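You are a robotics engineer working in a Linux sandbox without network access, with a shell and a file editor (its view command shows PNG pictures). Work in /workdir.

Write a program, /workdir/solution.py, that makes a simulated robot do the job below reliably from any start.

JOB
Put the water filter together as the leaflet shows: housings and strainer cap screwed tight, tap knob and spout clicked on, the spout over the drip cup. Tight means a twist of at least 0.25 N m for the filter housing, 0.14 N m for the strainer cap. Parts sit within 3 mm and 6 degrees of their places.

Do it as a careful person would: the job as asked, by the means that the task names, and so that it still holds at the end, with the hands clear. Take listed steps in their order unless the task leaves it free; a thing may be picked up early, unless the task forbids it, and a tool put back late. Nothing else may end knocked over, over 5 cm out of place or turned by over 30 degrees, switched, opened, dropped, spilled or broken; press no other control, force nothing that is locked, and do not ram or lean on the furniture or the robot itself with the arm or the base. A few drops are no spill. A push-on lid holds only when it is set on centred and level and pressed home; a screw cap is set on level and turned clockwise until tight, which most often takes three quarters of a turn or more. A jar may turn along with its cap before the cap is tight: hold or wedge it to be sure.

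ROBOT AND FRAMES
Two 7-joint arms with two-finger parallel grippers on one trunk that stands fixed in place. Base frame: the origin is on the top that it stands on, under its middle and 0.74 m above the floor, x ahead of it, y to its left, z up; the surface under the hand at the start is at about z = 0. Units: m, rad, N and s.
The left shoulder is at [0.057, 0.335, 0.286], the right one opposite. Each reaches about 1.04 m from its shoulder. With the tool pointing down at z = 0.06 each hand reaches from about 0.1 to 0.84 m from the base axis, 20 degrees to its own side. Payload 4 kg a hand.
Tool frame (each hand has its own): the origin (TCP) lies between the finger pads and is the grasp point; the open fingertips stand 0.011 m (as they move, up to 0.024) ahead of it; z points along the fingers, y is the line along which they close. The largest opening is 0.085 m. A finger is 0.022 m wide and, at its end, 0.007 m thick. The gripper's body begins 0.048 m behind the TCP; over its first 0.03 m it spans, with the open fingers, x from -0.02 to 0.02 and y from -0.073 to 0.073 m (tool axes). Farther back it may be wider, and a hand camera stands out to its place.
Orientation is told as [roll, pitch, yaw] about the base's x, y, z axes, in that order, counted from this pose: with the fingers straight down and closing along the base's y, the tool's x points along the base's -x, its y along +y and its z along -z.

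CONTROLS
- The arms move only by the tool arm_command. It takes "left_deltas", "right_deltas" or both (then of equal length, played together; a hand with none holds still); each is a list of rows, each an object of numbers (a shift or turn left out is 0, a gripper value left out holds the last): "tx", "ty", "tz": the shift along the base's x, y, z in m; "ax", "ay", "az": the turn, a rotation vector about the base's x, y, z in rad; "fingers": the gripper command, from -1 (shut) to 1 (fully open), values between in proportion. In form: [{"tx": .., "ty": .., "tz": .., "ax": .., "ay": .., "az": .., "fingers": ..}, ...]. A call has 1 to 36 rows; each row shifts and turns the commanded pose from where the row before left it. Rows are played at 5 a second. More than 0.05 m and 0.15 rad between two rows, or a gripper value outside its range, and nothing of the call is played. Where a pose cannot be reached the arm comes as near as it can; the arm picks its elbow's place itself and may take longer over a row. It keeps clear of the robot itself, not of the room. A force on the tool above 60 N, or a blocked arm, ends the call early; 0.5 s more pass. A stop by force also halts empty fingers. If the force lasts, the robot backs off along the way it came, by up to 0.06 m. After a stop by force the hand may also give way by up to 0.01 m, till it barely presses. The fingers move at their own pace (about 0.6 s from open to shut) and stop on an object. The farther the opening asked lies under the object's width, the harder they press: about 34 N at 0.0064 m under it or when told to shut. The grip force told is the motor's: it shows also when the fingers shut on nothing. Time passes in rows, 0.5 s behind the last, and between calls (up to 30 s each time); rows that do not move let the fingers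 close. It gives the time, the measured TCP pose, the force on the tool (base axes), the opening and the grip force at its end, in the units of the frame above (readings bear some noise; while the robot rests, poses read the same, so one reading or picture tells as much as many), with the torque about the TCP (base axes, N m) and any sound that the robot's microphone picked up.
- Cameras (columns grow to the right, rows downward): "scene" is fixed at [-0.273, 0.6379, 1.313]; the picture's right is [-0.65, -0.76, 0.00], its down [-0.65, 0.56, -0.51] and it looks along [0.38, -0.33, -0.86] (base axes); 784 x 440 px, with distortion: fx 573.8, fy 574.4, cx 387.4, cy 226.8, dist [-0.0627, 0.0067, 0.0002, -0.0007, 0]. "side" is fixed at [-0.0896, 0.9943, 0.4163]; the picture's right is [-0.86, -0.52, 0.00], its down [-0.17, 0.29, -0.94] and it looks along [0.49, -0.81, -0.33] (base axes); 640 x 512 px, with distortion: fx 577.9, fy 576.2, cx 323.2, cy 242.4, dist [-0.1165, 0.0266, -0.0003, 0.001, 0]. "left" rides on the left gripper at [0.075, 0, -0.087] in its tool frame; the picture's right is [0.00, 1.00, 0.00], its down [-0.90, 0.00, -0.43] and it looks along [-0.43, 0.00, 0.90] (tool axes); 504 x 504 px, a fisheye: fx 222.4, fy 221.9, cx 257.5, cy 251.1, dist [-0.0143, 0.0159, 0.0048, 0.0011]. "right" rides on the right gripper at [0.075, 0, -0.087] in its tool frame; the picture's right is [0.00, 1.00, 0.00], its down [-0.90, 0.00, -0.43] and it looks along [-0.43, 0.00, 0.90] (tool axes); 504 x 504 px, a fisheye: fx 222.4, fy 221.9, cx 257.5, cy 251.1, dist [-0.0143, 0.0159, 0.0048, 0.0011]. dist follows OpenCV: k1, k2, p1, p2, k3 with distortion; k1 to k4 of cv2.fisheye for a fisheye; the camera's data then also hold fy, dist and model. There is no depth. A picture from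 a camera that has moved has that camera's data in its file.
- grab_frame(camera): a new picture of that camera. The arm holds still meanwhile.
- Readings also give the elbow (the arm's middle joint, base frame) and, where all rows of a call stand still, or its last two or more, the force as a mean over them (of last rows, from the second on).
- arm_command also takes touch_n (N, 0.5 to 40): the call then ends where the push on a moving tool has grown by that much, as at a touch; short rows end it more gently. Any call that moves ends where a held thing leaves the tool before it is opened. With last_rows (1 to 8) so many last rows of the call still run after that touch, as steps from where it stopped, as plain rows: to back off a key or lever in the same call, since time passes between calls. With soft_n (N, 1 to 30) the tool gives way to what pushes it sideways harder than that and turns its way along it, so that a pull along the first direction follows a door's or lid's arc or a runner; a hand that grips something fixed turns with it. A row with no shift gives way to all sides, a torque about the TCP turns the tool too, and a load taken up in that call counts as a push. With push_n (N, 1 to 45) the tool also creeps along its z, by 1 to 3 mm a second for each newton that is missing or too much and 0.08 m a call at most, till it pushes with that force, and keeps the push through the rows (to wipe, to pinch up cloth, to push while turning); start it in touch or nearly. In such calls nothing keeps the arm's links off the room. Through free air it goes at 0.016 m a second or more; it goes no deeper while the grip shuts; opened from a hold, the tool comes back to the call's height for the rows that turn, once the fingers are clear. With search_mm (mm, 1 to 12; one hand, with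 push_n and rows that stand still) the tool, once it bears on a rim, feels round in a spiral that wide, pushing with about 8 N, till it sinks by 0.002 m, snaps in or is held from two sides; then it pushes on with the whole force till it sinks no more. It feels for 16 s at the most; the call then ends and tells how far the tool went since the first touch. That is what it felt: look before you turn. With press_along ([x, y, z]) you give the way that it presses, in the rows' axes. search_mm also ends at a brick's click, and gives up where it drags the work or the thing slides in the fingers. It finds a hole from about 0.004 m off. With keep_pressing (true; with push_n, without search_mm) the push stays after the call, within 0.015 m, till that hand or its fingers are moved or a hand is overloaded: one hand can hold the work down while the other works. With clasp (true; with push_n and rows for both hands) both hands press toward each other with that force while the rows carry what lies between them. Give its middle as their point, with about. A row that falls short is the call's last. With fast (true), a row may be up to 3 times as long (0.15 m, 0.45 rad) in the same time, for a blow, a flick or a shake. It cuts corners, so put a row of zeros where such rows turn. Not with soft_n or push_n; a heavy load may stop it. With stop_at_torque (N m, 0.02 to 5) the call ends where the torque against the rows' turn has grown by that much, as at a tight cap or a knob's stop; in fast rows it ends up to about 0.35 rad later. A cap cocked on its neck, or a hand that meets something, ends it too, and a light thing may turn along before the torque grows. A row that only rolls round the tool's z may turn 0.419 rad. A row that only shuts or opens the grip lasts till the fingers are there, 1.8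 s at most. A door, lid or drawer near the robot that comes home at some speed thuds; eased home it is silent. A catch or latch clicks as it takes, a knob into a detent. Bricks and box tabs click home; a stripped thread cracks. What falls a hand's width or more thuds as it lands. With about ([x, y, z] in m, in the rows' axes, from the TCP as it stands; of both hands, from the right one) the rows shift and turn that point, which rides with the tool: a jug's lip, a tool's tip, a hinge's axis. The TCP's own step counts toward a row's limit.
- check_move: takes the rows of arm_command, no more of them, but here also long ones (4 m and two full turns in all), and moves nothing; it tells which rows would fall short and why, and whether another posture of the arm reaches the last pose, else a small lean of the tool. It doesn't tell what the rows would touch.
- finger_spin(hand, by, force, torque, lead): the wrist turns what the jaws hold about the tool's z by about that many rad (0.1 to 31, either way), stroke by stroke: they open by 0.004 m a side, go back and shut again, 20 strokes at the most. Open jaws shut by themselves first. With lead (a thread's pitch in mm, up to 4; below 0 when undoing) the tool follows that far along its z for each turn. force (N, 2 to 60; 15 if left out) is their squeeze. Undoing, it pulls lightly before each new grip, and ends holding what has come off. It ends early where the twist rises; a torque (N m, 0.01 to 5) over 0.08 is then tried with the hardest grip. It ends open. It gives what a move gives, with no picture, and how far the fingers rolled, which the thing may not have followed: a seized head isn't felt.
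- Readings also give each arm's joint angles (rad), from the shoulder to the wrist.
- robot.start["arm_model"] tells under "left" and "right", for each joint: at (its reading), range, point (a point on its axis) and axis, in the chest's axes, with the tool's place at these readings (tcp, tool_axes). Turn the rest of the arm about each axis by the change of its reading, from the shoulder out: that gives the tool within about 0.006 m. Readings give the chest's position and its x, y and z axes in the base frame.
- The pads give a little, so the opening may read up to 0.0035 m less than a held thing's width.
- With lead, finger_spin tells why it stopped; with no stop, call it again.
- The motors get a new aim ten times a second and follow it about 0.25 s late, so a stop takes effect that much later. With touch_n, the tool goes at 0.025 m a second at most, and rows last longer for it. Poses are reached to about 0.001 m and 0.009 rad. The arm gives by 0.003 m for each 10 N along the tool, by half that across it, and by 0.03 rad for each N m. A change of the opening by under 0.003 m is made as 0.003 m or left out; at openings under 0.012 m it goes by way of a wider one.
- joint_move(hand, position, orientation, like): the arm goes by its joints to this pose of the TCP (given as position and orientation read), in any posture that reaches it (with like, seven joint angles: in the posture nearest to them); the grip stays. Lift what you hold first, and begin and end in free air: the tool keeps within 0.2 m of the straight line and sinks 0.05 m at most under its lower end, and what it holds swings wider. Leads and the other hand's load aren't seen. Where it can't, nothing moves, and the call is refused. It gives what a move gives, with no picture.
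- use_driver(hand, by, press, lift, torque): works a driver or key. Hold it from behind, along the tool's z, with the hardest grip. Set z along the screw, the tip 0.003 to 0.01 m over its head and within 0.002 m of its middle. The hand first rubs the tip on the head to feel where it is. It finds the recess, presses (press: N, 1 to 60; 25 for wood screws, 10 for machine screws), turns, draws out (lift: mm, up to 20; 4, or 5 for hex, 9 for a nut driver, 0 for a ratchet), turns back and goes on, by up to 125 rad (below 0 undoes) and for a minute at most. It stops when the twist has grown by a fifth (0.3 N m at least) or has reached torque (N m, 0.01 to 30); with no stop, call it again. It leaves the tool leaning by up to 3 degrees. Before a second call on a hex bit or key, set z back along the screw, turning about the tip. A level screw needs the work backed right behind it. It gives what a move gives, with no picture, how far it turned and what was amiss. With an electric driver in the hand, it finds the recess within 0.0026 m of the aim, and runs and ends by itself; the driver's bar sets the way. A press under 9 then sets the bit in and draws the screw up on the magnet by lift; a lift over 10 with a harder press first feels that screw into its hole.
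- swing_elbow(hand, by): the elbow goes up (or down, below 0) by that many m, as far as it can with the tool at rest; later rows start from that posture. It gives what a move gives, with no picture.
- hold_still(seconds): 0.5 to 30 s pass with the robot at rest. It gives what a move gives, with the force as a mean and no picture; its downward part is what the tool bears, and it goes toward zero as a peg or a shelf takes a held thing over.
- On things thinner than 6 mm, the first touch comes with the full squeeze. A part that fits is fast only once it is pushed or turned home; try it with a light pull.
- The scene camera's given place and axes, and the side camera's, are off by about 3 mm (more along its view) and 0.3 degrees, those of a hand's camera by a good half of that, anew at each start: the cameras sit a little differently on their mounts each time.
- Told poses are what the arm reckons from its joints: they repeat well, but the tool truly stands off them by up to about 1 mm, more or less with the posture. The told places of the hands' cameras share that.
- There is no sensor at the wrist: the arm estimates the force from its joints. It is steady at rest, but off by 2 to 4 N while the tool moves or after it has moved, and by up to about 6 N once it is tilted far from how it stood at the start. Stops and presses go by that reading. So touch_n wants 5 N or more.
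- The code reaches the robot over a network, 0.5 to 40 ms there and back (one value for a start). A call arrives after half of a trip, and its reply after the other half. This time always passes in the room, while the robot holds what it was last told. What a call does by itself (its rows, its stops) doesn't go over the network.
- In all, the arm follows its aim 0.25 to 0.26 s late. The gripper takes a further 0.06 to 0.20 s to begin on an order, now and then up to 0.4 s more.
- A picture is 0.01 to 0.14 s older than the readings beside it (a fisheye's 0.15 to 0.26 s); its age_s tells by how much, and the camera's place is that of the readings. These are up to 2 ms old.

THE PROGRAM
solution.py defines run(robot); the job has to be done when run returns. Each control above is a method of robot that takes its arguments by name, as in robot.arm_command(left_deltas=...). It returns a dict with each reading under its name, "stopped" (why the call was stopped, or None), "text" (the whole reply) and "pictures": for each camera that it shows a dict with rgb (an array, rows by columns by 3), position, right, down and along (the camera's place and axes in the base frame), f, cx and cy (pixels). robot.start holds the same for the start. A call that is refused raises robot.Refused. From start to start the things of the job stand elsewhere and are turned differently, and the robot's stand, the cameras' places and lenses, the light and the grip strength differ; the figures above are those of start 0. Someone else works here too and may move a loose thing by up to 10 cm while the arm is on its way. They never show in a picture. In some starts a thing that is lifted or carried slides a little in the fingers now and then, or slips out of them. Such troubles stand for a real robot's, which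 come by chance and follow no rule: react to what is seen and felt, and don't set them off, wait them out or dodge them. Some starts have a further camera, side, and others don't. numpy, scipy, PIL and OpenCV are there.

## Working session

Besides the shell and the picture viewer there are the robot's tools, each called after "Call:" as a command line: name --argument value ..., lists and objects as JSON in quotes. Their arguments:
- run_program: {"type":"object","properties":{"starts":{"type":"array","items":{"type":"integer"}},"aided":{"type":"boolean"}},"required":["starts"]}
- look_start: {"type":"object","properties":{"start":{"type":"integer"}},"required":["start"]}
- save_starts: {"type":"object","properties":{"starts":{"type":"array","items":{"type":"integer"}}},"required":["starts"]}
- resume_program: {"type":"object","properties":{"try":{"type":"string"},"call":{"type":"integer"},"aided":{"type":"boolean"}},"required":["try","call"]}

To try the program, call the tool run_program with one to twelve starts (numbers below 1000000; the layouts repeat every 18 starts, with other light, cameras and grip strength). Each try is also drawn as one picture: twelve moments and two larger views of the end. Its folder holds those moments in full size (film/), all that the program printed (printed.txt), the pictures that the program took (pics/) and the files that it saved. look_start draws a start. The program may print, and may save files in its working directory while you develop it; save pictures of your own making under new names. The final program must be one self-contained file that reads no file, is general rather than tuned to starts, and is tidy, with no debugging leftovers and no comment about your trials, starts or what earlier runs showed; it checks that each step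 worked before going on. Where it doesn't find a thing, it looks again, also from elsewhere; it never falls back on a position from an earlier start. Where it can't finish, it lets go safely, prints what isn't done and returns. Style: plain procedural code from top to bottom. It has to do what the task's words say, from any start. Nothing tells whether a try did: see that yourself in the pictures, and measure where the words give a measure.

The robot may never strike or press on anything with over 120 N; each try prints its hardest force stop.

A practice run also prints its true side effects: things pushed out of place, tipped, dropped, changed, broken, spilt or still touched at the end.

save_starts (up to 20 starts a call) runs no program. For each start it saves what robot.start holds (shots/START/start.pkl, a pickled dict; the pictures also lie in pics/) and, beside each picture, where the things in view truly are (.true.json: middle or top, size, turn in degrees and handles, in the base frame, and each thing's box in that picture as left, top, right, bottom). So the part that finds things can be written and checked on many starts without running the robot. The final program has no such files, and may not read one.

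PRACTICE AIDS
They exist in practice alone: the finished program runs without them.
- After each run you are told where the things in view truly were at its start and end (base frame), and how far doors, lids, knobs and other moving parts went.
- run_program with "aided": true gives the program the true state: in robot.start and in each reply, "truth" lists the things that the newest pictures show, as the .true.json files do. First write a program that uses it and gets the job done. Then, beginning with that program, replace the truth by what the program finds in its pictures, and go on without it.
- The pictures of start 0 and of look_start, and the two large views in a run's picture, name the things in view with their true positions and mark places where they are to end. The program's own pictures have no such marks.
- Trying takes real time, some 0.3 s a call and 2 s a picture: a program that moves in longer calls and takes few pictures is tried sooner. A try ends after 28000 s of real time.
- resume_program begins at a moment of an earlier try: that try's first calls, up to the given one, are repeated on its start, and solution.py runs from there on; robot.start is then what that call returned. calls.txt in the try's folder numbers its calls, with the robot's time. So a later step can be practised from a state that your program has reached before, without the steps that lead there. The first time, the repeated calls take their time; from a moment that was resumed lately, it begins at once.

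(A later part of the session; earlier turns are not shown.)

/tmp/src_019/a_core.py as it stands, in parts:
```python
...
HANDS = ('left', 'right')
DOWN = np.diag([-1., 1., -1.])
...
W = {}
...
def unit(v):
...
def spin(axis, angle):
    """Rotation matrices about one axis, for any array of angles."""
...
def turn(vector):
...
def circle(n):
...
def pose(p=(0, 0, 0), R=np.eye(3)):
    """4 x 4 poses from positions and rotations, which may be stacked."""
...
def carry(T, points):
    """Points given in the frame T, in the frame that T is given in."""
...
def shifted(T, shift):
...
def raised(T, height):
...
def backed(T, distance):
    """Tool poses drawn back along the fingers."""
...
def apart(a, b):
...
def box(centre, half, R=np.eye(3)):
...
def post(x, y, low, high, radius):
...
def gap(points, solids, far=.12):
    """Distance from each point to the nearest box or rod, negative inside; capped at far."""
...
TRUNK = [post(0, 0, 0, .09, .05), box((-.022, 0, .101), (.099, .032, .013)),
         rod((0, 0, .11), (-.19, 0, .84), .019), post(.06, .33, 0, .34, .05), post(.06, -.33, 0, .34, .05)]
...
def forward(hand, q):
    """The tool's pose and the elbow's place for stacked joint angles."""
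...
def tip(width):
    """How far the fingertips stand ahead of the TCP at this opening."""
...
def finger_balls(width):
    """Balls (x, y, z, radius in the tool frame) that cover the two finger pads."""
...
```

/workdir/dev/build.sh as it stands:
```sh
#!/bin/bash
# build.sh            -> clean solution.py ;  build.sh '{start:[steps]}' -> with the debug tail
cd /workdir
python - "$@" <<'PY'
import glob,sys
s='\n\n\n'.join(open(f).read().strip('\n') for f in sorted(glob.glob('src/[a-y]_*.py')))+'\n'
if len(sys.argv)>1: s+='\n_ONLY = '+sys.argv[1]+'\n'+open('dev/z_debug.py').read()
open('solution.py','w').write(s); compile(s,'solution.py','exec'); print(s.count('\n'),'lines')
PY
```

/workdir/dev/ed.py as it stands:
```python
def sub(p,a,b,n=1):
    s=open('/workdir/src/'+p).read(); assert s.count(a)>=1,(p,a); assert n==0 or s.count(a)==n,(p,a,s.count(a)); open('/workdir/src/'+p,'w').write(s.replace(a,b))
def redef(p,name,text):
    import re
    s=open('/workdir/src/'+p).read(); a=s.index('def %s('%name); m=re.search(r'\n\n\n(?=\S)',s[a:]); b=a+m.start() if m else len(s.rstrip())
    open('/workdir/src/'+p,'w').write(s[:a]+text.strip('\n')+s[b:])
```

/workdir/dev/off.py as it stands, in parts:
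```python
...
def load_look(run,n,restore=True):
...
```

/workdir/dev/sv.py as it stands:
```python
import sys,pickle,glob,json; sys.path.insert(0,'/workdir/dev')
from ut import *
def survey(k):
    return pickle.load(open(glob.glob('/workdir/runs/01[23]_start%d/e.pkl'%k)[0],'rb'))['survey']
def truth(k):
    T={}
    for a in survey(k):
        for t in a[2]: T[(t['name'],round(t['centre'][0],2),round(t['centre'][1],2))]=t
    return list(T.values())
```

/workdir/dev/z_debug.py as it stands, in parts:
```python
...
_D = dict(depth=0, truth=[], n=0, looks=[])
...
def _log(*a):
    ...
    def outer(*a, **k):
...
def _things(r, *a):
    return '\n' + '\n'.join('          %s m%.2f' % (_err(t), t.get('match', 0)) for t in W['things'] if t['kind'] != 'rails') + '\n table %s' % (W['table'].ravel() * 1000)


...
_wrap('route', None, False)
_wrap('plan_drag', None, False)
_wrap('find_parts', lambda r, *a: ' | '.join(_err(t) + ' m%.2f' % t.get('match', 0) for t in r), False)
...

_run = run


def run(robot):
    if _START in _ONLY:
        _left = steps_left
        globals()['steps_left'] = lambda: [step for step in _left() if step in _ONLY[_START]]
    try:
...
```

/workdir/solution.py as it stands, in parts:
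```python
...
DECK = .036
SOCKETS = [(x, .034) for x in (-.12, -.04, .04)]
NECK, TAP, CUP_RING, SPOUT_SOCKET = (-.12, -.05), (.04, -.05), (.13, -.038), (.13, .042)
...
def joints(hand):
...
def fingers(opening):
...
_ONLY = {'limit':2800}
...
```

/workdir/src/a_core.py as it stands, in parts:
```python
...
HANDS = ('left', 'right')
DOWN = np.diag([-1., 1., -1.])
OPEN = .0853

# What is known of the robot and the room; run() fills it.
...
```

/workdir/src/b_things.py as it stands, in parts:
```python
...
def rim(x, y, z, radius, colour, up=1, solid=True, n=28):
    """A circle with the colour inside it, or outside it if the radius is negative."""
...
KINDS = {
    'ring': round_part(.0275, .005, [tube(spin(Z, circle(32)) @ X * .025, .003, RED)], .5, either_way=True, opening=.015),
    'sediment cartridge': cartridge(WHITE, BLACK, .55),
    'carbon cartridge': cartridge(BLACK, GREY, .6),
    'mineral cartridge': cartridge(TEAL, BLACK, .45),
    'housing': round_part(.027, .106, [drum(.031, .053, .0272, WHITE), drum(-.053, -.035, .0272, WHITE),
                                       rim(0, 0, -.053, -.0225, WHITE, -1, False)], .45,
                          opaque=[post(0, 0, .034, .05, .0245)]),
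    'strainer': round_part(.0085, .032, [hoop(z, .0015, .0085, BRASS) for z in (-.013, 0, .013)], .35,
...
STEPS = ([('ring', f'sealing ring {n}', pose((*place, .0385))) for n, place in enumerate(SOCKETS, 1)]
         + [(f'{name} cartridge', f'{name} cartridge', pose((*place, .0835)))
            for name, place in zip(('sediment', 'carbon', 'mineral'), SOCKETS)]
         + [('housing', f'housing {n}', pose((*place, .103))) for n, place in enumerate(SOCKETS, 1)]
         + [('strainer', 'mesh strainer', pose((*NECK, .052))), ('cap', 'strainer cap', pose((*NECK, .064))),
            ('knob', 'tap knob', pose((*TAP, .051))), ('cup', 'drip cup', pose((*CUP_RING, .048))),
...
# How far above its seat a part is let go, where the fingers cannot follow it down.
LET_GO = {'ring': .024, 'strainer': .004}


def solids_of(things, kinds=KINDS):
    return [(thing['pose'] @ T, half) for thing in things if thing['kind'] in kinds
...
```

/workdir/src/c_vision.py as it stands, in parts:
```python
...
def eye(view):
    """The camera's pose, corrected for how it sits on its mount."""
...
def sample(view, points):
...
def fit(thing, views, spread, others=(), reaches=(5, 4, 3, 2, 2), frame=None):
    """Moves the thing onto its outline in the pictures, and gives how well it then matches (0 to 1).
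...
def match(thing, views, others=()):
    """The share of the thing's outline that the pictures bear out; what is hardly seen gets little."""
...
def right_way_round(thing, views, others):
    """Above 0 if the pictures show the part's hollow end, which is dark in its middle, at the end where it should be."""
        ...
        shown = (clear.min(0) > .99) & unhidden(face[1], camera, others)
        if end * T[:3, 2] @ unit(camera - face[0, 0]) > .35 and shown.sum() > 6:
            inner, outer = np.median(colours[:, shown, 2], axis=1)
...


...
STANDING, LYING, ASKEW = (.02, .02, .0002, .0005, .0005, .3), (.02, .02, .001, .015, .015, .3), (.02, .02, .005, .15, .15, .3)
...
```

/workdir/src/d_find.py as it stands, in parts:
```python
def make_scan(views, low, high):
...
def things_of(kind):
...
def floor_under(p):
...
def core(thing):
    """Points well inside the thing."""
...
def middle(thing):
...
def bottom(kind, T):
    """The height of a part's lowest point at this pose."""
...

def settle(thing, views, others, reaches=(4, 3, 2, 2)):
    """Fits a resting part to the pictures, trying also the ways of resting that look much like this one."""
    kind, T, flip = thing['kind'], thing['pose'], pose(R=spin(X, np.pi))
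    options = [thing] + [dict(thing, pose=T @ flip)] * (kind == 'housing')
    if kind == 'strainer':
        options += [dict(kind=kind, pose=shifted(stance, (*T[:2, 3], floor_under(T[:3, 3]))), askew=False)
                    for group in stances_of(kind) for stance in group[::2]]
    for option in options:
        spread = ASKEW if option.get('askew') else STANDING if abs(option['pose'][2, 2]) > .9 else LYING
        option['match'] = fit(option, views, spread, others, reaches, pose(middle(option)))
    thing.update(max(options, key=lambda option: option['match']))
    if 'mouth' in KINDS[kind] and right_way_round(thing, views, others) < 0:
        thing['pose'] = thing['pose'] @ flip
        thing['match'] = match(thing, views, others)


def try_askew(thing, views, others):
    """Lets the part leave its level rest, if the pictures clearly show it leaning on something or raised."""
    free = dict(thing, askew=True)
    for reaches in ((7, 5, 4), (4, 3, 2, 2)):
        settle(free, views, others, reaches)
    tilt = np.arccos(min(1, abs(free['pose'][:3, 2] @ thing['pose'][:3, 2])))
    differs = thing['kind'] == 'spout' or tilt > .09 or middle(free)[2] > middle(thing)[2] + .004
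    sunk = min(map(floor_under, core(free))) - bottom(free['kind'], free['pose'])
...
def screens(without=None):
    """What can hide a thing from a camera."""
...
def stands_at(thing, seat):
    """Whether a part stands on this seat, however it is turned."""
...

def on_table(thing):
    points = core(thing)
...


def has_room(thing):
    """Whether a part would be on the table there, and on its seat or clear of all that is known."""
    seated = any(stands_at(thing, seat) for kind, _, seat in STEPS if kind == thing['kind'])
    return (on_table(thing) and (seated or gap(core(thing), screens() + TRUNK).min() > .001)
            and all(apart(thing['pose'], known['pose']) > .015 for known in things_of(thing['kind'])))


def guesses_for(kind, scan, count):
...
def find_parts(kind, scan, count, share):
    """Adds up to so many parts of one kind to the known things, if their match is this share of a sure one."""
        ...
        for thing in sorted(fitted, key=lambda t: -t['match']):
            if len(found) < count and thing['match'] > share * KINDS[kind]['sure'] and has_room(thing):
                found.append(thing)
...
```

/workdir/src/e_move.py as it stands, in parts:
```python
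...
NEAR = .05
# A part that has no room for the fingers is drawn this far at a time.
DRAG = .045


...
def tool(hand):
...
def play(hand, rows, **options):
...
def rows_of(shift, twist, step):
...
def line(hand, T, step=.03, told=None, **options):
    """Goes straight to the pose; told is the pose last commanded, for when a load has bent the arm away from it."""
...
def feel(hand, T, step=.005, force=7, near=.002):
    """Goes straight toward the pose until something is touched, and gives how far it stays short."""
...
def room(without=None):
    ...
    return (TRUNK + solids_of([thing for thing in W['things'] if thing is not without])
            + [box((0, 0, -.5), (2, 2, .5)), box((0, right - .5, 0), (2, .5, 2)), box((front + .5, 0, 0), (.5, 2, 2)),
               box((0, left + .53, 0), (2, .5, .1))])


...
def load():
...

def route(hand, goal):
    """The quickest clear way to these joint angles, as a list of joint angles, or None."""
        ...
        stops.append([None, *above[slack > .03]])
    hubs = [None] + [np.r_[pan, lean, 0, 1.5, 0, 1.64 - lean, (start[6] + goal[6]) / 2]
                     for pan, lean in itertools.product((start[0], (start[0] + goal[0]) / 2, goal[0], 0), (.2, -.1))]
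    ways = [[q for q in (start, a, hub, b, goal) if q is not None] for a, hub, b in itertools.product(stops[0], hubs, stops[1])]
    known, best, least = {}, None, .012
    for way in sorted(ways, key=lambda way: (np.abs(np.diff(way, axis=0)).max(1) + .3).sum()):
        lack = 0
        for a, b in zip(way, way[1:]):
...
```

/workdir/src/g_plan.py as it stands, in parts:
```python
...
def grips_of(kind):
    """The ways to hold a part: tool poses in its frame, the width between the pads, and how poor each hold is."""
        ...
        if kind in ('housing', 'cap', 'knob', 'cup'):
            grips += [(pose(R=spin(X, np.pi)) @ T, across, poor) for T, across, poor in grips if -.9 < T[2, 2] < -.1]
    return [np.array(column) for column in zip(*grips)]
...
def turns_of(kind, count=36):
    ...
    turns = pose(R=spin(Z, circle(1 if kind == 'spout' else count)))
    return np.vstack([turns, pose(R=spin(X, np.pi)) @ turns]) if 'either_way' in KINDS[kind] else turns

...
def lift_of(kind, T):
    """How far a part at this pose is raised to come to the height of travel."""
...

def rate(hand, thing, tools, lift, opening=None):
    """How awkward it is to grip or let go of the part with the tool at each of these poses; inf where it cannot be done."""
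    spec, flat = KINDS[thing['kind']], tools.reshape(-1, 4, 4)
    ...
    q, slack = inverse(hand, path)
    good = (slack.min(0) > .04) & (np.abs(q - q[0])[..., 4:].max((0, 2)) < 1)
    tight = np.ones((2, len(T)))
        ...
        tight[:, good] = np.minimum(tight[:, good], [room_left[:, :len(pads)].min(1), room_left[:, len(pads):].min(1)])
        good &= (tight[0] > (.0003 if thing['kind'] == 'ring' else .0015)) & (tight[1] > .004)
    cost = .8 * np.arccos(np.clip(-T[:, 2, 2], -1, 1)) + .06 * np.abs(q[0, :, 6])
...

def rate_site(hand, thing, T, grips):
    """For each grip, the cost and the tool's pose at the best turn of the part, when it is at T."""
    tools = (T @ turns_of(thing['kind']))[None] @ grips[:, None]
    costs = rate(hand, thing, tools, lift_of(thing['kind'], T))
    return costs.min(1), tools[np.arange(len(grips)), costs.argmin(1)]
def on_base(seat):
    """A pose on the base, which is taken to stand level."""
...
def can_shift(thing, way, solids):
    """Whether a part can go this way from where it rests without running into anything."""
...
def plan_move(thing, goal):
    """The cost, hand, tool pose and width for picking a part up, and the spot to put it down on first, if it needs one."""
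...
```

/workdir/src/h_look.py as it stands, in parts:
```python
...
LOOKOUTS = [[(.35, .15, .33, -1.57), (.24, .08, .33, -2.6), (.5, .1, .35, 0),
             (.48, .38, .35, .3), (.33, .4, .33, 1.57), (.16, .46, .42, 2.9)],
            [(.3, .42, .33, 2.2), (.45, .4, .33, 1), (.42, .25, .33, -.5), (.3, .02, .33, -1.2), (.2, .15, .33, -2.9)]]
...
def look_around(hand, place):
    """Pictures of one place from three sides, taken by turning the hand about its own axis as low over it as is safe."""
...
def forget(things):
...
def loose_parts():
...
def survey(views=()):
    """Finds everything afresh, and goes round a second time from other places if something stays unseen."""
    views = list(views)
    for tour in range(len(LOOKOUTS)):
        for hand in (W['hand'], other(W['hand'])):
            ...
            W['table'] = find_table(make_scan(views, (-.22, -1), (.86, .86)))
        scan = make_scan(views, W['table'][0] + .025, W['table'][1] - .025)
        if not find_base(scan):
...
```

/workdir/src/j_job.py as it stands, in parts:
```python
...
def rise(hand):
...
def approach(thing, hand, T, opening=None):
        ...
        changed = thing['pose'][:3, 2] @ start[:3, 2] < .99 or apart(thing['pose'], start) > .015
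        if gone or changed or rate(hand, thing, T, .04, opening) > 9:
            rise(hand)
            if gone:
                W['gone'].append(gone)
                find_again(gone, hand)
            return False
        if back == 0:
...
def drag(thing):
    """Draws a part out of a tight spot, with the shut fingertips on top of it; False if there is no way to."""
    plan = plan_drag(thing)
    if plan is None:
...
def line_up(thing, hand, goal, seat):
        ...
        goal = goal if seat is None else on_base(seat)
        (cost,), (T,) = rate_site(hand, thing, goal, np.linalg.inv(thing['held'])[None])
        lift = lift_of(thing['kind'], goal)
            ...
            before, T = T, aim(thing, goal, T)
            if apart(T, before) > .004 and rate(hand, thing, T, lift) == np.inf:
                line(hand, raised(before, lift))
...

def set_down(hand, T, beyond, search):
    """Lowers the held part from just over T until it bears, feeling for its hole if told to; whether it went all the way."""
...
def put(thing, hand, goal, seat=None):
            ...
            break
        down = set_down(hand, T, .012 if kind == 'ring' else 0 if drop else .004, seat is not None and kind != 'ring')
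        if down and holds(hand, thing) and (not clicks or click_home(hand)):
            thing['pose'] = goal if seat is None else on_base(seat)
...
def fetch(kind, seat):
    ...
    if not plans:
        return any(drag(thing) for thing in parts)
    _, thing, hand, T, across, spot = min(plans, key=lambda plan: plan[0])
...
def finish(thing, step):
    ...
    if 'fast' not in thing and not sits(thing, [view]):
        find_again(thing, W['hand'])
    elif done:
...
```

```bash
cd /workdir && cat > dev/t41.py <<'E'
# held housing: margin of the flipped hypothesis
__name__='x'; exec(open('/workdir/dev/off.py').read())
np.set_printoptions(precision=2,suppress=True,linewidth=200)
flip=pose(R=spin(X,np.pi)); out=[]
for run,n,kind,t in pickle.load(open('/tmp/loads.pkl','rb')):
    if kind!='housing': continue
    v=load_look(run,n); h=load(); o=screens(h); r=[]
    for H in (h['held'],h['held']@flip):
        x=dict(h,held=H); W['things']=[x if 'held' in u else u for u in W['things']]; follow_load(x,v['hand'],v); r.append(match(x,[v],o))
        if len(r)==1: T=x['pose']
    s=''
    for end in (1,-1):
        face=carry(T,np.array([.009,.0185,.025])[:,None,None]*(spin(Z,circle(12))@X)+end*.053*Z); cam=eye(v)[:3,3]; c,clear=sample(v,face); f=end*T[:3,2]@unit(cam-face[0,0]); ok=clear.min(0)>.99
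        if f>.15 and ok.sum()>5: s+=' %s f%.2f %s'%('C' if end>0 else 'O',f,np.log(np.median(c[:2,ok,2],1)/np.median(c[2,ok,2])))
    out.append('%s %d t%d %.2f%+.2f%s'%(run[1:3]+run[9:],n,t['tilt'],r[0],r[0]-r[1],s))
for i in range(0,len(out),3): print(' | '.join('%-52s'%x for x in out[i:i+3]))
E
python dev/t41.py
```

```text
1912 83 t90 0.62+0.21                                | 1912 84 t90 0.64+0.20                                | 1912 101 t2 0.65+0.48 C f0.97 [0.05 0.02]           
1912 102 t2 0.67+0.39 C f0.95 [0.07 0.02]            | 1912 115 t1 0.72+0.20 C f0.18 [0.15 0.13]            | 1912 116 t0 0.64+0.11 C f0.17 [0.15 0.12]           
1912 123 t88 0.39+0.02                               | 1912 124 t88 0.51+0.05                               | 1912 127 t5 0.59+0.25 C f0.89 [-0.   -0.01]         
1912 128 t2 0.57+0.21 C f0.88 [-0.01 -0.01]          | 1912 129 t1 0.57+0.20 C f0.88 [-0.01 -0.01]          | 1915 52 t0 0.48+0.18 C f0.78 [-0.13 -0.07]          
1915 53 t0 0.53+0.15 C f0.78 [-0.14 -0.08]           | 1915 58 t2 0.61+0.22 C f0.79 [ 0.04 -0.02]           | 1915 59 t0 0.58+0.19 C f0.79 [-0.01 -0.05]          
1915 65 t2 0.60+0.49 C f0.96 [0.13 0.06]             | 1915 66 t9 0.65+0.31 C f0.92 [ 0.   -0.02]           | 1915 67 t9 0.65+0.31 C f0.92 [-0.01 -0.  ]          
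1915 68 t9 0.46+0.29 C f0.93 [ 0. -0.]               | 1915 69 t7 0.53+0.26 C f0.93 [-0.02 -0.01]           | 1915 75 t0 0.52+0.20 C f0.77 [-0.16 -0.07]          
1915 76 t0 0.55+0.18 C f0.77 [-0.18 -0.07]           | 192 77 t0 0.54+0.12                                  | 192 78 t0 0.48+0.13                                 
192 84 t1 0.53+0.10                                  | 192 85 t2 0.49+0.14                                  | 192 91 t83 0.51+0.39 C f0.63 [0.02 0.01]            
192 92 t85 0.39+0.16 C f0.55 [0.03 0.02]             | 192 95 t2 0.50+0.33 C f0.92 [0.1  0.05]              | 192 96 t2 0.68+0.42 C f0.97 [0.11 0.07]             
195 49 t0 0.54+0.12                                  | 195 50 t1 0.48+0.09                                  | 195 56 t0 0.65+0.32 C f0.91 [-0.   -0.01]           
195 57 t1 0.59+0.27 C f0.90 [0.05 0.03]              | 195 68 t0 0.54+0.38 C f0.96 [0.08 0.03]              | 195 69 t10 0.63+0.28 C f0.90 [-0.03 -0.01]          
195 70 t4 0.60+0.30 C f0.91 [0.06 0.03]              | 195 71 t2 0.73+0.42 C f0.95 [0.06 0.03]              | 198 51 t1 0.63+0.33 C f0.91 [0. 0.]                 
198 52 t1 0.58+0.26 C f0.91 [0.05 0.02]              | 198 58 t1 0.56+0.16                                  | 198 59 t1 0.46+0.07                                 
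210 53 t0 0.43+0.14                                  | 210 54 t1 0.39+0.05                                  | 210 59 t90 0.47+0.10                                
210 60 t90 0.55+0.09                                 | 210 63 t0 0.57+0.21                                  | 210 64 t1 0.49+0.16                                 
210 72 t176 0.53-0.09                                | 210 73 t179 0.53-0.08                                | 210 74 t179 0.55-0.09                               
210 75 t179 0.34-0.19                                | 210 76 t179 0.50+0.00                                | 210 78 t180 0.47+0.06 C f0.75 [-0.23 -0.09]         
210 79 t178 0.47+0.07 C f0.75 [-0.33 -0.13]          | 210 80 t179 0.46+0.07 C f0.74 [-0.29 -0.14]          | 210 81 t179 0.32-0.04 C f0.74 [-0.53 -0.29]         
210 82 t179 0.44+0.05 C f0.75 [-0.45 -0.35]          | 210 84 t180 0.47+0.08 C f0.73 [-0.33 -0.1 ]          | 210 85 t179 0.45+0.07 C f0.73 [-0.43 -0.15]         
210 86 t179 0.49+0.10 C f0.73 [-0.47 -0.27]          | 210 87 t179 0.37+0.03 C f0.73 [-0.44 -0.31]          | 210 88 t179 0.45+0.10 C f0.73 [-0.42 -0.31]         
210 90 t180 0.46+0.09 C f0.73 [-0.36 -0.15]          | 210 91 t179 0.44+0.07 C f0.73 [-0.38 -0.25]          | 210 92 t179 0.47+0.09 C f0.73 [-0.45 -0.23]         
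210 93 t179 0.33-0.00 C f0.73 [-0.46 -0.29]          | 210 94 t179 0.44+0.06 C f0.73 [-0.5  -0.32]          | 210 97 t90 0.29-0.02                                
210 98 t90 0.46+0.04                                 | 210 101 t89 0.36+0.06                                | 210 102 t89 0.44+0.10                               
210 105 t1 0.66+0.28                                 | 210 106 t1 0.53+0.12                                 | 211 62 t0 0.53+0.12                                 
211 63 t1 0.42+0.12                                  | 211 68 t89 0.53+0.24 C f0.50 [0.01 0.  ]             | 211 69 t90 0.40+0.19 C f0.51 [0.03 0.03]            
211 72 t1 0.71+0.18                                  | 211 73 t1 0.58+0.22                                  | 211 78 t1 0.62+0.19                                 
211 79 t1 0.57+0.16                                  | 2112 72 t1 0.60+0.14                                 | 2112 73 t1 0.48+0.08                                
2112 82 t89 0.45+0.10                                | 2112 83 t90 0.57+0.17                                | 2112 86 t0 0.54+0.13                                
2112 87 t1 0.46+0.07                                 | 2112 109 t0 0.67+0.24 C f0.17 [0.15 0.15]            | 2112 110 t0 0.63+0.14                               
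212 77 t1 0.63+0.17                                  | 212 78 t1 0.51+0.13                                  | 212 83 t0 0.69+0.22                                 
212 84 t1 0.55+0.11                                  | 213 50 t1 0.55+0.11                                  | 213 51 t0 0.47+0.16                                 
213 56 t0 0.53+0.14                                  | 213 57 t1 0.40+0.04                                  | 213 62 t0 0.62+0.20                                 
213 63 t1 0.67+0.21                                  | 214 74 t89 0.34+0.11                                 | 214 75 t91 0.42+0.11                                
214 78 t1 0.62+0.15                                  | 214 79 t0 0.57+0.16                                  | 214 84 t1 0.69+0.29 C f0.16 [0.03 0.03]             
214 85 t1 0.57+0.03 C f0.16 [0.01 0.02]              | 214 90 t91 0.44+0.15                                 | 214 91 t92 0.47+0.11                                
214 94 t89 0.49+0.08                                 | 214 95 t90 0.48+0.13                                 | 214 98 t9 0.54+0.10                                 
214 99 t0 0.56+0.11                                  | 218 55 t1 0.54+0.17                                  | 218 56 t1 0.51+0.13                                 
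218 61 t0 0.60+0.18                                  | 218 62 t0 0.53+0.13                                  | 219 93 t85 0.11-0.03 C f0.53 [-0.21 -0.2 ]          
219 94 t85 0.20+0.10 C f0.54 [0.02 0.01]             | 219 95 t85 0.25+0.11 C f0.54 [-0.03 -0.01]           | 219 96 t94 0.32+0.04 C f0.68 [-0.02 -0.02]          
219 99 t1 0.51+0.10                                  | 219 100 t1 0.37+0.05                                 | 219 105 t90 0.29+0.01                               
219 106 t90 0.23+0.01                                | 219 109 t3 0.48+0.11                                 | 219 110 t1 0.43+0.06                                
219 115 t1 0.51+0.37 C f0.96 [0.02 0.02]             | 219 116 t6 0.62+0.36 C f0.96 [0. 0.]                 | 219 118 t0 0.47+0.17 C f0.80 [-0.07 -0.02]          
219 119 t1 0.54+0.18 C f0.80 [-0.1  -0.02]          
```

```bash
cd /workdir && python - <<'E'
exec(open('/workdir/dev/ed.py').read())
# ---- housing ends
sub('b_things.py',"""                          opaque=[post(0, 0, .034, .05, .0245)]),""","""                          opaque=[post(0, 0, .034, .05, .0245)], mouth=(-1, .0225, .15)),""")
sub('c_vision.py',"""        if end * T[:3, 2] @ unit(camera - face[0, 0]) > .35 and shown.sum() > 6:""",
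"""        if end * T[:3, 2] @ unit(camera - face[0, 0]) > (.7 if thing['kind'] == 'housing' else .35) and shown.sum() > 6:""")
redef('d_find.py','settle','''
def settle(thing, views, others, reaches=(4, 3, 2, 2)):
    """Fits a resting part to the pictures, trying also the ways of resting that look much like this one."""
    kind, T = thing['kind'], thing['pose']
    if kind != 'spout' and abs(T[2, 2]) < .5 and not thing.get('askew'):
        T = pose(T[:3, 3], turn(np.cross(T[:3, 2], unit(T[:3, 2] * (1, 1, 0)))) @ T[:3, :3])
    options = [dict(thing, pose=T)] + [dict(thing, pose=T @ FLIP)] * (kind == 'housing')
    if kind == 'strainer':
        options += [dict(kind=kind, pose=shifted(stance, (*T[:2, 3], floor_under(T[:3, 3]))), askew=False)
                    for group in stances_of(kind) for stance in group[::2]]
    for option in options:
        spread = ASKEW if option.get('askew') else STANDING if abs(option['pose'][2, 2]) > .9 else LYING
        option['match'] = fit(option, views, spread, others, reaches, pose(middle(option)))
    best = max(options, key=lambda option: option['match'])
    if kind == 'housing':
        # Its two ends differ little, so what earlier pictures showed still counts for half.
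        lead = thing.get('lead', 0) / 2 + options[0]['match'] - options[1]['match'] + .15 * right_way_round(options[0], views, others)
        best = dict(options[int(lead < 0)], lead=min(abs(lead), .2))
    elif 'mouth' in KINDS[kind] and right_way_round(best, views, others) < 0:
        best['pose'] = best['pose'] @ FLIP
        best['match'] = match(best, views, others)
    thing.update(best)
''')
sub('a_core.py',"DOWN = np.diag([-1., 1., -1.])\n","DOWN = np.diag([-1., 1., -1.])\nFLIP = np.diag([1., -1., -1., 1.])\n")
sub('g_plan.py',"pose(R=spin(X, np.pi)) @ T,","FLIP @ T,")
sub('g_plan.py',"pose(R=spin(X, np.pi)) @ turns","FLIP @ turns")
# ---- search up to the edges
redef('d_find.py','on_table','''
def within(thing, area):
    points = core(thing)
    return (np.abs(points[:, :2] - area.mean(0)) < np.ptp(area, axis=0) / 2).all() and points[:, 2].min() > 0
''')
redef('d_find.py','has_room','''
def has_room(thing):
    """Whether a part would be on its seat there, or clear of all that is known."""
    seated = any(stands_at(thing, seat) for kind, _, seat in STEPS if kind == thing['kind'])
    return ((seated or gap(core(thing), screens() + TRUNK).min() > .001)
            and all(apart(thing['pose'], known['pose']) > .015 for known in things_of(thing['kind'])))
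''')
sub('d_find.py',"""            if len(found) < count and thing['match'] > share * KINDS[kind]['sure'] and has_room(thing):""",
"""            likely = thing['match'] > share * KINDS[kind]['sure'] and within(thing, scan['area'])
            if len(found) < count and likely and has_room(thing):""")
sub('h_look.py',"""    for tour in range(len(LOOKOUTS)):""","""    for tour, margin in enumerate((.025, -.005)):""")
sub('h_look.py',"""make_scan(views, W['table'][0] + .025, W['table'][1] - .025)""","""make_scan(views, W['table'][0] + margin, W['table'][1] - margin)""")
sub('h_look.py',"goes round a second time from other places if something stays unseen","looks from other places and right up to the edges if something stays unseen")
sub('e_move.py',"""box((0, right - .5, 0), (2, .5, 2)), box((front + .5, 0, 0), (.5, 2, 2)),""","""box((0, right - .505, 0), (2, .5, 2)), box((front + .512, 0, 0), (.5, 2, 2)),""")
# ---- nearest hand
redef('h_look.py','find_again','''
def find_again(thing):
    """Seeks a part that is no longer where it was: nearby first, then all over the table."""
    forget([thing])
    place = middle(thing)
    low, high = np.maximum(place[:2] - .19, W['table'][0] + .025), np.minimum(place[:2] + .19, W['table'][1] - .025)
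    W['hand'] = min(HANDS, key=lambda hand: np.linalg.norm(place - W['arm'][hand]['shoulder']) + .1 * (hand != W['hand']))
    views = look_around(W['hand'], place)
    if len(views) < 2 or not find_parts(thing['kind'], make_scan(views, low, high), 1, 1):
        survey(views)
''')
sub('j_job.py',"find_again(gone, hand)","find_again(gone)")
sub('j_job.py',"find_again(thing, W['hand'])","find_again(thing)")
# ---- lenient second rating
sub('g_plan.py','''def rate(hand, thing, tools, lift, opening=None):
    """How awkward it is to grip or let go of the part with the tool at each of these poses; inf where it cannot be done."""''',
'''def rate(hand, thing, tools, lift, opening=None, margin=1.):
    """How awkward it is to grip or let go of the part with the tool at each of these poses; inf where it cannot be done.

    margin scales the room that is asked for: plans get all of it, so that they survive small corrections.
    """''')
sub('g_plan.py',"good = (slack.min(0) > .04) &","good = (slack.min(0) > .04 * margin) &")
sub('g_plan.py',"""good &= (tight[0] > (.0003 if thing['kind'] == 'ring' else .0015)) & (tight[1] > .004)""",
"""good &= (tight[0] > .0015 * margin - .0012 * (thing['kind'] == 'ring')) & (tight[1] > .004 * margin)""")
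sub('g_plan.py',"def rate_site(hand, thing, T, grips):","def rate_site(hand, thing, T, grips, margin=1.):")
sub('g_plan.py',"costs = rate(hand, thing, tools, lift_of(thing['kind'], T))","costs = rate(hand, thing, tools, lift_of(thing['kind'], T), margin=margin)")
sub('j_job.py',"""        if gone or changed or rate(hand, thing, T, .04, opening) > 9:
            rise(hand)
            if gone:
                W['gone'].append(gone)
                find_again(gone)
            return False""","""        if gone or changed or rate(hand, thing, T, .04, opening, .1) == np.inf:
            rise(hand)
            if gone:
                W['gone'].append(gone)
                find_again(gone)
            elif not changed:
                W['failed'].append((hand, T))
            return False""")
sub('j_job.py',"np.linalg.inv(thing['held'])[None])","np.linalg.inv(thing['held'])[None], .3)")
sub('j_job.py',"rate(hand, thing, T, lift) == np.inf","rate(hand, thing, T, lift, margin=.1) == np.inf")
# ---- setting down
redef('j_job.py','set_down','''
def set_down(hand, T, beyond, short, search):
    """Lowers the held part from just over T until it bears, feeling for its hole if told to and if it stays too high."""
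    height = T[2, 3]
    if feel(hand, raised(T, .006), .004) < .002:
        feel(hand, raised(T, -beyond), .002, 6, beyond + .002)
    if search and tool(hand)[2, 3] > height + short:
        press(hand, 9, search_mm=5)
        sink(hand, height - beyond)
    return tool(hand)[2, 3] < height + short
''')
sub('j_job.py',"""        down = set_down(hand, T, .012 if kind == 'ring' else 0 if drop else .004, seat is not None and kind != 'ring')
""","""        beyond, short = .012 if kind == 'ring' else 0 if drop else .004, .01 if seat is None else SHORT.get(kind, .008)
        down = set_down(hand, T, beyond, short, seat is not None and kind != 'ring')
""")
sub('b_things.py',"""LET_GO = {'ring': .024, 'strainer': .004}
""","""LET_GO = {'ring': .024, 'strainer': .004}
# A part with a shallow seat that stays higher than this has landed on the seat's rim.
SHORT = {'ring': .003, 'housing': .003, 'cup': .003, 'knob': .004, 'cap': .005}
""")
# ---- routes
sub('e_move.py',"""    hubs = [None] + [np.r_[pan, lean, 0, 1.5, 0, 1.64 - lean, (start[6] + goal[6]) / 2]
                     for pan, lean in itertools.product((start[0], (start[0] + goal[0]) / 2, goal[0], 0), (.2, -.1))]""",
"""    hubs = [None] + [np.r_[pan, lean, 0, bend, 0, np.pi - lean - bend, (start[6] + goal[6]) / 2]
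                     for pan in (start[0], (start[0] + goal[0]) / 2, goal[0], 0) for lean, bend in ((.2, 1.8), (.2, 1.5), (-.1, 1.5))]""")
sub('e_move.py',"""    for way in sorted(ways, key=lambda way: (np.abs(np.diff(way, axis=0)).max(1) + .3).sum()):
""","""    for way in sorted(ways, key=lambda way: effort_of(hand, np.array(way))):
""")
sub('e_move.py','''def route(hand, goal):''','''def effort_of(hand, way):
    """How long a way through these joint angles takes; a load is better not carried higher than need be."""
    return (np.abs(np.diff(way, axis=0)).max(1) + .3).sum() + (6 * forward(hand, way)[0][:, 2, 3].max() if load() else 0)


def route(hand, goal):''')
sub('e_move.py',"""# A part that has no room for the fingers is drawn this far at a time.
DRAG = .045
""","")
# ---- nudging
redef('g_plan.py','plan_drag','''
def nudges(thing):
    """The ways to push or roll a part: where the fingertips start, their stroke, how far the part goes, and whether it rolls."""
    spec, T = KINDS[thing['kind']], thing['pose']
    centre, radius, axis = T[:3, 3], spec['radius'], unit(T[:3, 2] * (1, 1, 0))
    ways, behind, low = spin(Z, circle(12)) @ X, radius, bottom(thing['kind'], T) + min(.008, spec['half'])
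    if thing['kind'] == 'spout':
        centre = centre + .037 * T[:3, 2]
    elif abs(T[2, 2]) < .7:
        ways, behind = (axis, -axis), spec['half']
        for way in np.outer((.7, 1.4, -.7, -1.4), radius * np.cross(Z, axis)):
            yield centre + (radius + .004) * Z - way / 2, 2 * way, way, True
    for way, length in itertools.product(ways, (.02, .04)):
        yield np.r_[centre[:2], low] - (behind + .015) * way, (length + .006) * way, length * way, False


def plan_nudge(thing):
    """The hand, its pose, its stroke and whether that rolls the part, to bring it to where fingers fit around it; or None."""
    leans = [np.eye(3)] + [turn(lean * axis) for lean in (.3, .6) for axis in spin(Z, circle(8)) @ X]
    turns = np.vstack([lean @ spin(Z, circle(24)) @ DOWN for lean in leans])
    grips, options = grips_of(thing['kind'])[0], []
    for start, stroke, way, rolling in nudges(thing):
        moved, tools = dict(thing, pose=shifted(thing['pose'], way)), backed(pose(start, turns), tip(0))
        if within(moved, W['table']) and can_shift(thing, way, room(thing)):
            gripping = min(rate_site(hand, thing, moved['pose'], grips)[0].min() for hand in HANDS)
            for hand in HANDS:
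                # A copy is rated at the start, so that the part itself counts as being in the way there.
                cost = np.max([rate(hand, part, shifted(tools, share * stroke), .04, .001)
                               for part, share in ((dict(thing), 0), (thing, .5), (thing, 1))], 0)
                cost += min(gripping, 9) - 20 * gap(core(moved) + .04 * Z, room(thing)[:-4] + room(thing)[-3:-1]).min()
                options.append((cost.min(), hand, tools[cost.argmin()], stroke, rolling))
    cost, *plan = min(options, key=lambda option: option[0], default=[np.inf])
    return plan if np.isfinite(cost) else None
''')
redef('j_job.py','drag','''
def nudge(thing):
    """Pushes or rolls a part out of a tight spot with the shut fingertips; False if there is no way to."""
    plan = plan_nudge(thing)
    if plan is None:
        return False
    hand, T, stroke, rolling = plan
    if approach(thing, hand, T, .001):
        if rolling:
            sink(hand, tool(hand)[2, 3] - .012)
            play(hand, rows_of(stroke, 0 * Z, .003), push_n=5, press_along=[0, 0, -1])
        else:
            feel(hand, shifted(tool(hand), stroke), .004, 10)
            line(hand, shifted(tool(hand), -.005 * unit(stroke)))
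        feel(hand, raised(tool(hand), .02), force=12)
        withdraw(hand)
        find_again(thing)
    return True
''')
sub('j_job.py',"any(drag(thing)","any(nudge(thing)")
E
sed -i "s/_wrap('plan_drag'/_wrap('plan_nudge'/; s/'drag', /'nudge', /" dev/z_debug.py
python - <<'E'
exec(open('/workdir/dev/ed.py').read())
redef('e_move.py','room','''
def walls():
    """The walls to the right of the table and ahead of it."""
    (_, right), (front, _) = W['table']
    return [box((0, right - .505, 0), (2, .5, 2)), box((front + .512, 0, 0), (.5, 2, 2))]


def room(without=None):
    """All that stands still: the trunk, the things, the walls, the table and whatever may lie beyond its left edge."""
    return (TRUNK + solids_of([thing for thing in W['things'] if thing is not without]) + walls()
            + [box((0, 0, -.5), (2, 2, .5)), box((0, W['table'][1, 1] + .53, 0), (2, .5, .1))])
''')
sub('g_plan.py',"gap(core(moved) + .04 * Z, room(thing)[:-4] + room(thing)[-3:-1]).min()","gap(core(moved), screens(thing) + TRUNK + walls()).min()")
E
cat > dev/t42.py <<'E'
# nudge plans on the recorded stuck states
__name__='x'; exec(open('/workdir/dev/off.py').read())
np.set_printoptions(precision=1,suppress=True,linewidth=200)
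def show(h):
    for step,(kind,_,seat) in enumerate(STEPS):
        if kind==h['kind'] and step in steps_left(): break
    t0=time.process_time(); p=plan_move(h,on_base(seat)); print('move',p and (round(p[0],2),p[1],p[2][:3,3]*1000,p[4] is not None),'%.1fs'%(time.process_time()-t0))
    t0=time.process_time(); p=plan_nudge(h); print('nudge',p and (p[0],p[1][:3,3]*1000,p[1][:3,2]*100,p[2]*1000,p[3]),'%.1fs'%(time.process_time()-t0))
    return p
load_look('021_start8',65); W['failed']=[]; h=[t for t in loose_parts() if t['kind']=='housing'][0]
for i in range(2):
    p=show(h)
    if p: h['pose']=shifted(h['pose'],p[2]/2 if p[3] else p[2]*.8)
load_look('021_start2',174); W['failed']=[]; h=dict(kind='housing',pose=pose((.705,.184,.027),spin(Z,np.radians(80))@spin(Y,np.pi/2))); W['things'].append(h)
for i in range(5):
    p=show(h)
    if p: h['pose']=shifted(h['pose'],p[2]/2 if p[3] else p[2]*.8); print(h['pose'][:3,3]*1000)
E
python dev/t42.py
```

```text
move None 0.2s
nudge None 1.3s
move None 0.2s
nudge None 1.2s
move None 0.1s
nudge None 1.7s
move None 0.1s
nudge None 1.7s
move None 0.1s
nudge None 1.7s
move None 0.2s
nudge None 1.7s
move None 0.2s
nudge None 1.7s
```

```bash
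cd /workdir && cat > dev/t43.py <<'E'
__name__='x'; exec(open('/workdir/dev/off.py').read())
np.set_printoptions(precision=1,suppress=True,linewidth=200)
def dbg(thing):
    leans = [np.eye(3)] + [turn(lean * axis) for lean in (.3, .6) for axis in spin(Z, circle(8)) @ X]
    turns = np.vstack([lean @ spin(Z, circle(24)) @ DOWN for lean in leans])
    for start, stroke, way, rolling in nudges(thing):
        moved, tools = dict(thing, pose=shifted(thing['pose'], way)), backed(pose(start, turns), tip(0))
        print(start*1000,way*1000,rolling,within(moved, W['table']),can_shift(thing, way, room(thing)),[[int(np.isfinite(rate(hand, part, shifted(tools, share * stroke), .04, .001)).sum()) for part, share in ((dict(thing), 0),(thing,0), (thing, .5), (thing, 1))] for hand in HANDS])
load_look('021_start8',65); W['failed']=[]; dbg([t for t in loose_parts() if t['kind']=='housing'][0])
load_look('021_start2',174); W['failed']=[]; h=dict(kind='housing',pose=pose((.705,.184,.027),spin(Z,np.radians(80))@spin(Y,np.pi/2))); W['things'].append(h); dbg(h)
E
python dev/t43.py
```

```text
[ 407.6 -383.8   62.5] [  0.5 -18.9   0. ] True True False [[76, 92, 37, 12], [117, 154, 67, 11]]
[ 407.3 -374.4   62.5] [  1.  -37.8   0. ] True True False [[92, 92, 31, 0], [163, 177, 36, 57]]
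[ 408.1 -402.7   62.5] [-0.5 18.9 -0. ] True True True [[0, 37, 92, 106], [0, 67, 154, 210]]
[ 408.4 -412.1   62.5] [-1.  37.8 -0. ] True True False [[2, 31, 92, 113], [4, 36, 177, 246]]
[ 475.8 -391.4   12.2] [-20.   -0.5  -0. ] False True True [[0, 0, 15, 20], [0, 0, 38, 73]]
[ 475.8 -391.4   12.2] [-40.   -1.1  -0. ] False True True [[0, 0, 20, 21], [0, 0, 76, 45]]
[ 339.9 -395.1   12.2] [20.   0.5  0. ] False True False [[15, 47, 38, 31], [0, 32, 27, 26]]
[ 339.9 -395.1   12.2] [40.   1.1  0. ] False True False [[15, 47, 32, 25], [0, 32, 26, 26]]
[714.3 182.4  58. ] [-18.6   3.3   0. ] True True True [[0, 1, 19, 37], [0, 0, 2, 4]]
[723.6 180.7  58. ] [-37.2   6.6   0. ] True True True [[0, 0, 27, 96], [0, 0, 2, 16]]
[695.7 185.6  58. ] [18.6 -3.3 -0. ] True False False [[7, 19, 1, 0], [2, 2, 0, 0]]
[686.4 187.3  58. ] [37.2 -6.6 -0. ] True False False [[27, 27, 0, 0], [2, 2, 0, 0]]
[693.2 117.    8. ] [ 3.5 19.7  0. ] False True True [[0, 0, 0, 1], [0, 0, 0, 0]]
[693.2 117.    8. ] [ 6.9 39.4  0. ] False True False [[0, 0, 1, 3], [0, 0, 0, 0]]
[716.8 251.    8. ] [ -3.5 -19.7  -0. ] False True True [[0, 0, 1, 1], [0, 0, 0, 0]]
[716.8 251.    8. ] [ -6.9 -39.4  -0. ] False True True [[0, 0, 1, 2], [0, 0, 0, 5]]
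```

```bash
cd /workdir && python - <<'E'
exec(open('/workdir/dev/ed.py').read())
sub('g_plan.py',"""        for way in np.outer((.7, 1.4, -.7, -1.4), radius * np.cross(Z, axis)):
            yield centre + (radius + .004) * Z - way / 2, 2 * way, way, True
""","""        for way, count in itertools.product(np.outer((.7, -.7), radius * np.cross(Z, axis)), (1, 2)):
            yield centre + (radius + .003) * Z - (count - 1) * way, 2 * count * way, count * way, True
""")
sub('g_plan.py',"""for lean in (.3, .6) for axis in spin(Z, circle(8)) @ X]
    turns = np.vstack([lean @ spin(Z, circle(24)) @ DOWN for lean in leans])
""","""for lean in (.3, .55, .8) for axis in spin(Z, circle(12)) @ X]
    tips = backed(pose(R=np.vstack([lean @ spin(Z, circle(24)) @ DOWN for lean in leans])), tip(0))
    tips = raised(tips, -carry(tips, finger_balls(0)[:, :3])[..., 2].min(1))
""")
sub('g_plan.py',"backed(pose(start, turns), tip(0))","shifted(tips, start)")
sub('g_plan.py',"min(.008, spec['half'])","min(.006, spec['half'])")
E
python dev/t42.py
```

```text
move None 0.2s
nudge ('right', array([ 407.8, -386.2,   88.1]), array([ -0. , -29.6, -95.5]), array([-1. , 37.8, -0. ]), True) 2.1s
move (np.float64(3.42), 'right', array([ 456.8, -368.1,   45.4]), True) 6.9s
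nudge ('right', array([ 486.2, -378.8,   37.5]), array([-45.3,  26.1, -85.3]), array([-26. ,  -0.7,  -0. ]), False) 2.1s
move None 0.1s
nudge ('left', array([708.7, 189.3,  82.9]), array([ 62.1, -35.9, -69.7]), array([-74.5,  13.1,   0. ]), True) 2.3s
[667.8 190.6  27. ]
move (np.float64(3.21), 'left', array([672. , 239.3,  38.7]), False) 1.1s
nudge ('left', array([677.8, 202.2,  82.6]), array([ 35.9, -62.1, -69.7]), array([-74.5,  13.1,   0. ]), True) 2.3s
[630.5 197.1  27. ]
move (np.float64(1.74), 'left', array([637.5, 247.2,  37.7]), False) 1.1s
nudge ('left', array([645.6, 200. ,  83.3]), array([ 14.8, -25.6, -95.5]), array([-74.5,  13.1,   0. ]), True) 3.0s
[593.3 203.7  27. ]
move (np.float64(1.71), 'left', array([602.2, 254.3,  33.6]), False) 1.2s
nudge ('left', array([611.9, 207.5,  83.3]), array([ -0. , -29.6, -95.5]), array([-74.5,  13.1,   0. ]), True) 3.3s
[556.1 210.3  27. ]
move (np.float64(1.72), 'left', array([565. , 260.8,  33.6]), False) 1.1s
nudge ('left', array([578.3, 213.1,  83.3]), array([-14.8, -25.6, -95.5]), array([-74.5,  13.1,   0. ]), True) 4.3s
[518.9 216.8  27. ]
```

```bash
cd /workdir && python - <<'E'
s=open('dev/z_debug.py').read()
s=s.replace('''_run = run
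''','''_RNG = np.random.default_rng(_START + _ONLY.get('seed', 0))
_D['drops'], _D['when'] = {}, None


def _drop(moment):
    thing = load()
    if thing and _D['when'] == moment:
        _D['when'] = None
        _log('FORCED DROP', moment, thing['kind'])
        play(W['hand'], fingers(KINDS[thing['kind']]['opening'] + .01))
        play(W['hand'], [{}] * 2 + fingers(0))


_pick, _swing, _look = pick, swing, look


def pick(thing, *a):
    r = _pick(thing, *a)
    kind = thing['kind']
    if r and _D['drops'].get(kind, 0) < _ONLY.get('drop', {}).get(kind, 0) and not _D.get('owed') == kind:
        _D['drops'][kind] = _D['drops'].get(kind, 0) + 1
        _D['when'] = _RNG.choice(['lift', 'swing', 'look'])
        _drop('lift')
    return r


def swing(hand, goal):
    if load() and _D['when'] == 'swing' and hand == W['hand']:
        _swing(hand, joints(hand) + _RNG.uniform(.3, .8) * (goal - joints(hand)))
        _drop('swing')
        return False
    return _swing(hand, goal)


def look(hand):
    _drop('look')
    return _look(hand)


if _ONLY.get('ghost'):
    KINDS['ghost'] = dict(solids=[*[post(*s, DECK, .147, .027) for s in SOCKETS], post(*NECK, DECK, .073, .018), post(*TAP, DECK, .061, .016),
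                                  post(*CUP_RING, DECK, .06, .024)])
    _assemble = assemble

    def assemble():
        W['things'].append(dict(kind='ghost', seat=np.eye(4), fast=True, pose=W['base']['pose'], step=-1))
        _assemble()


_run = run
''')
s=s.replace('''    if _START in _ONLY:
        _left = steps_left
        globals()['steps_left'] = lambda: [step for step in _left() if step in _ONLY[_START]]''','''    if _START in _ONLY or 'steps' in _ONLY:
        _left = steps_left
        globals()['steps_left'] = lambda: [step for step in _left() if step in _ONLY.get(_START, _ONLY.get('steps'))]''')
s=s.replace("if t['kind'] != 'rails')","if t['kind'] not in ('rails', 'ghost'))")
open('dev/z_debug.py','w').write(s)
E
dev/build.sh "{'limit':750,'steps':[13],'drop':{'spout':1},'ghost':1}"; python -m pyflakes solution.py 2>/dev/null | head
```

```text
1973 lines
```

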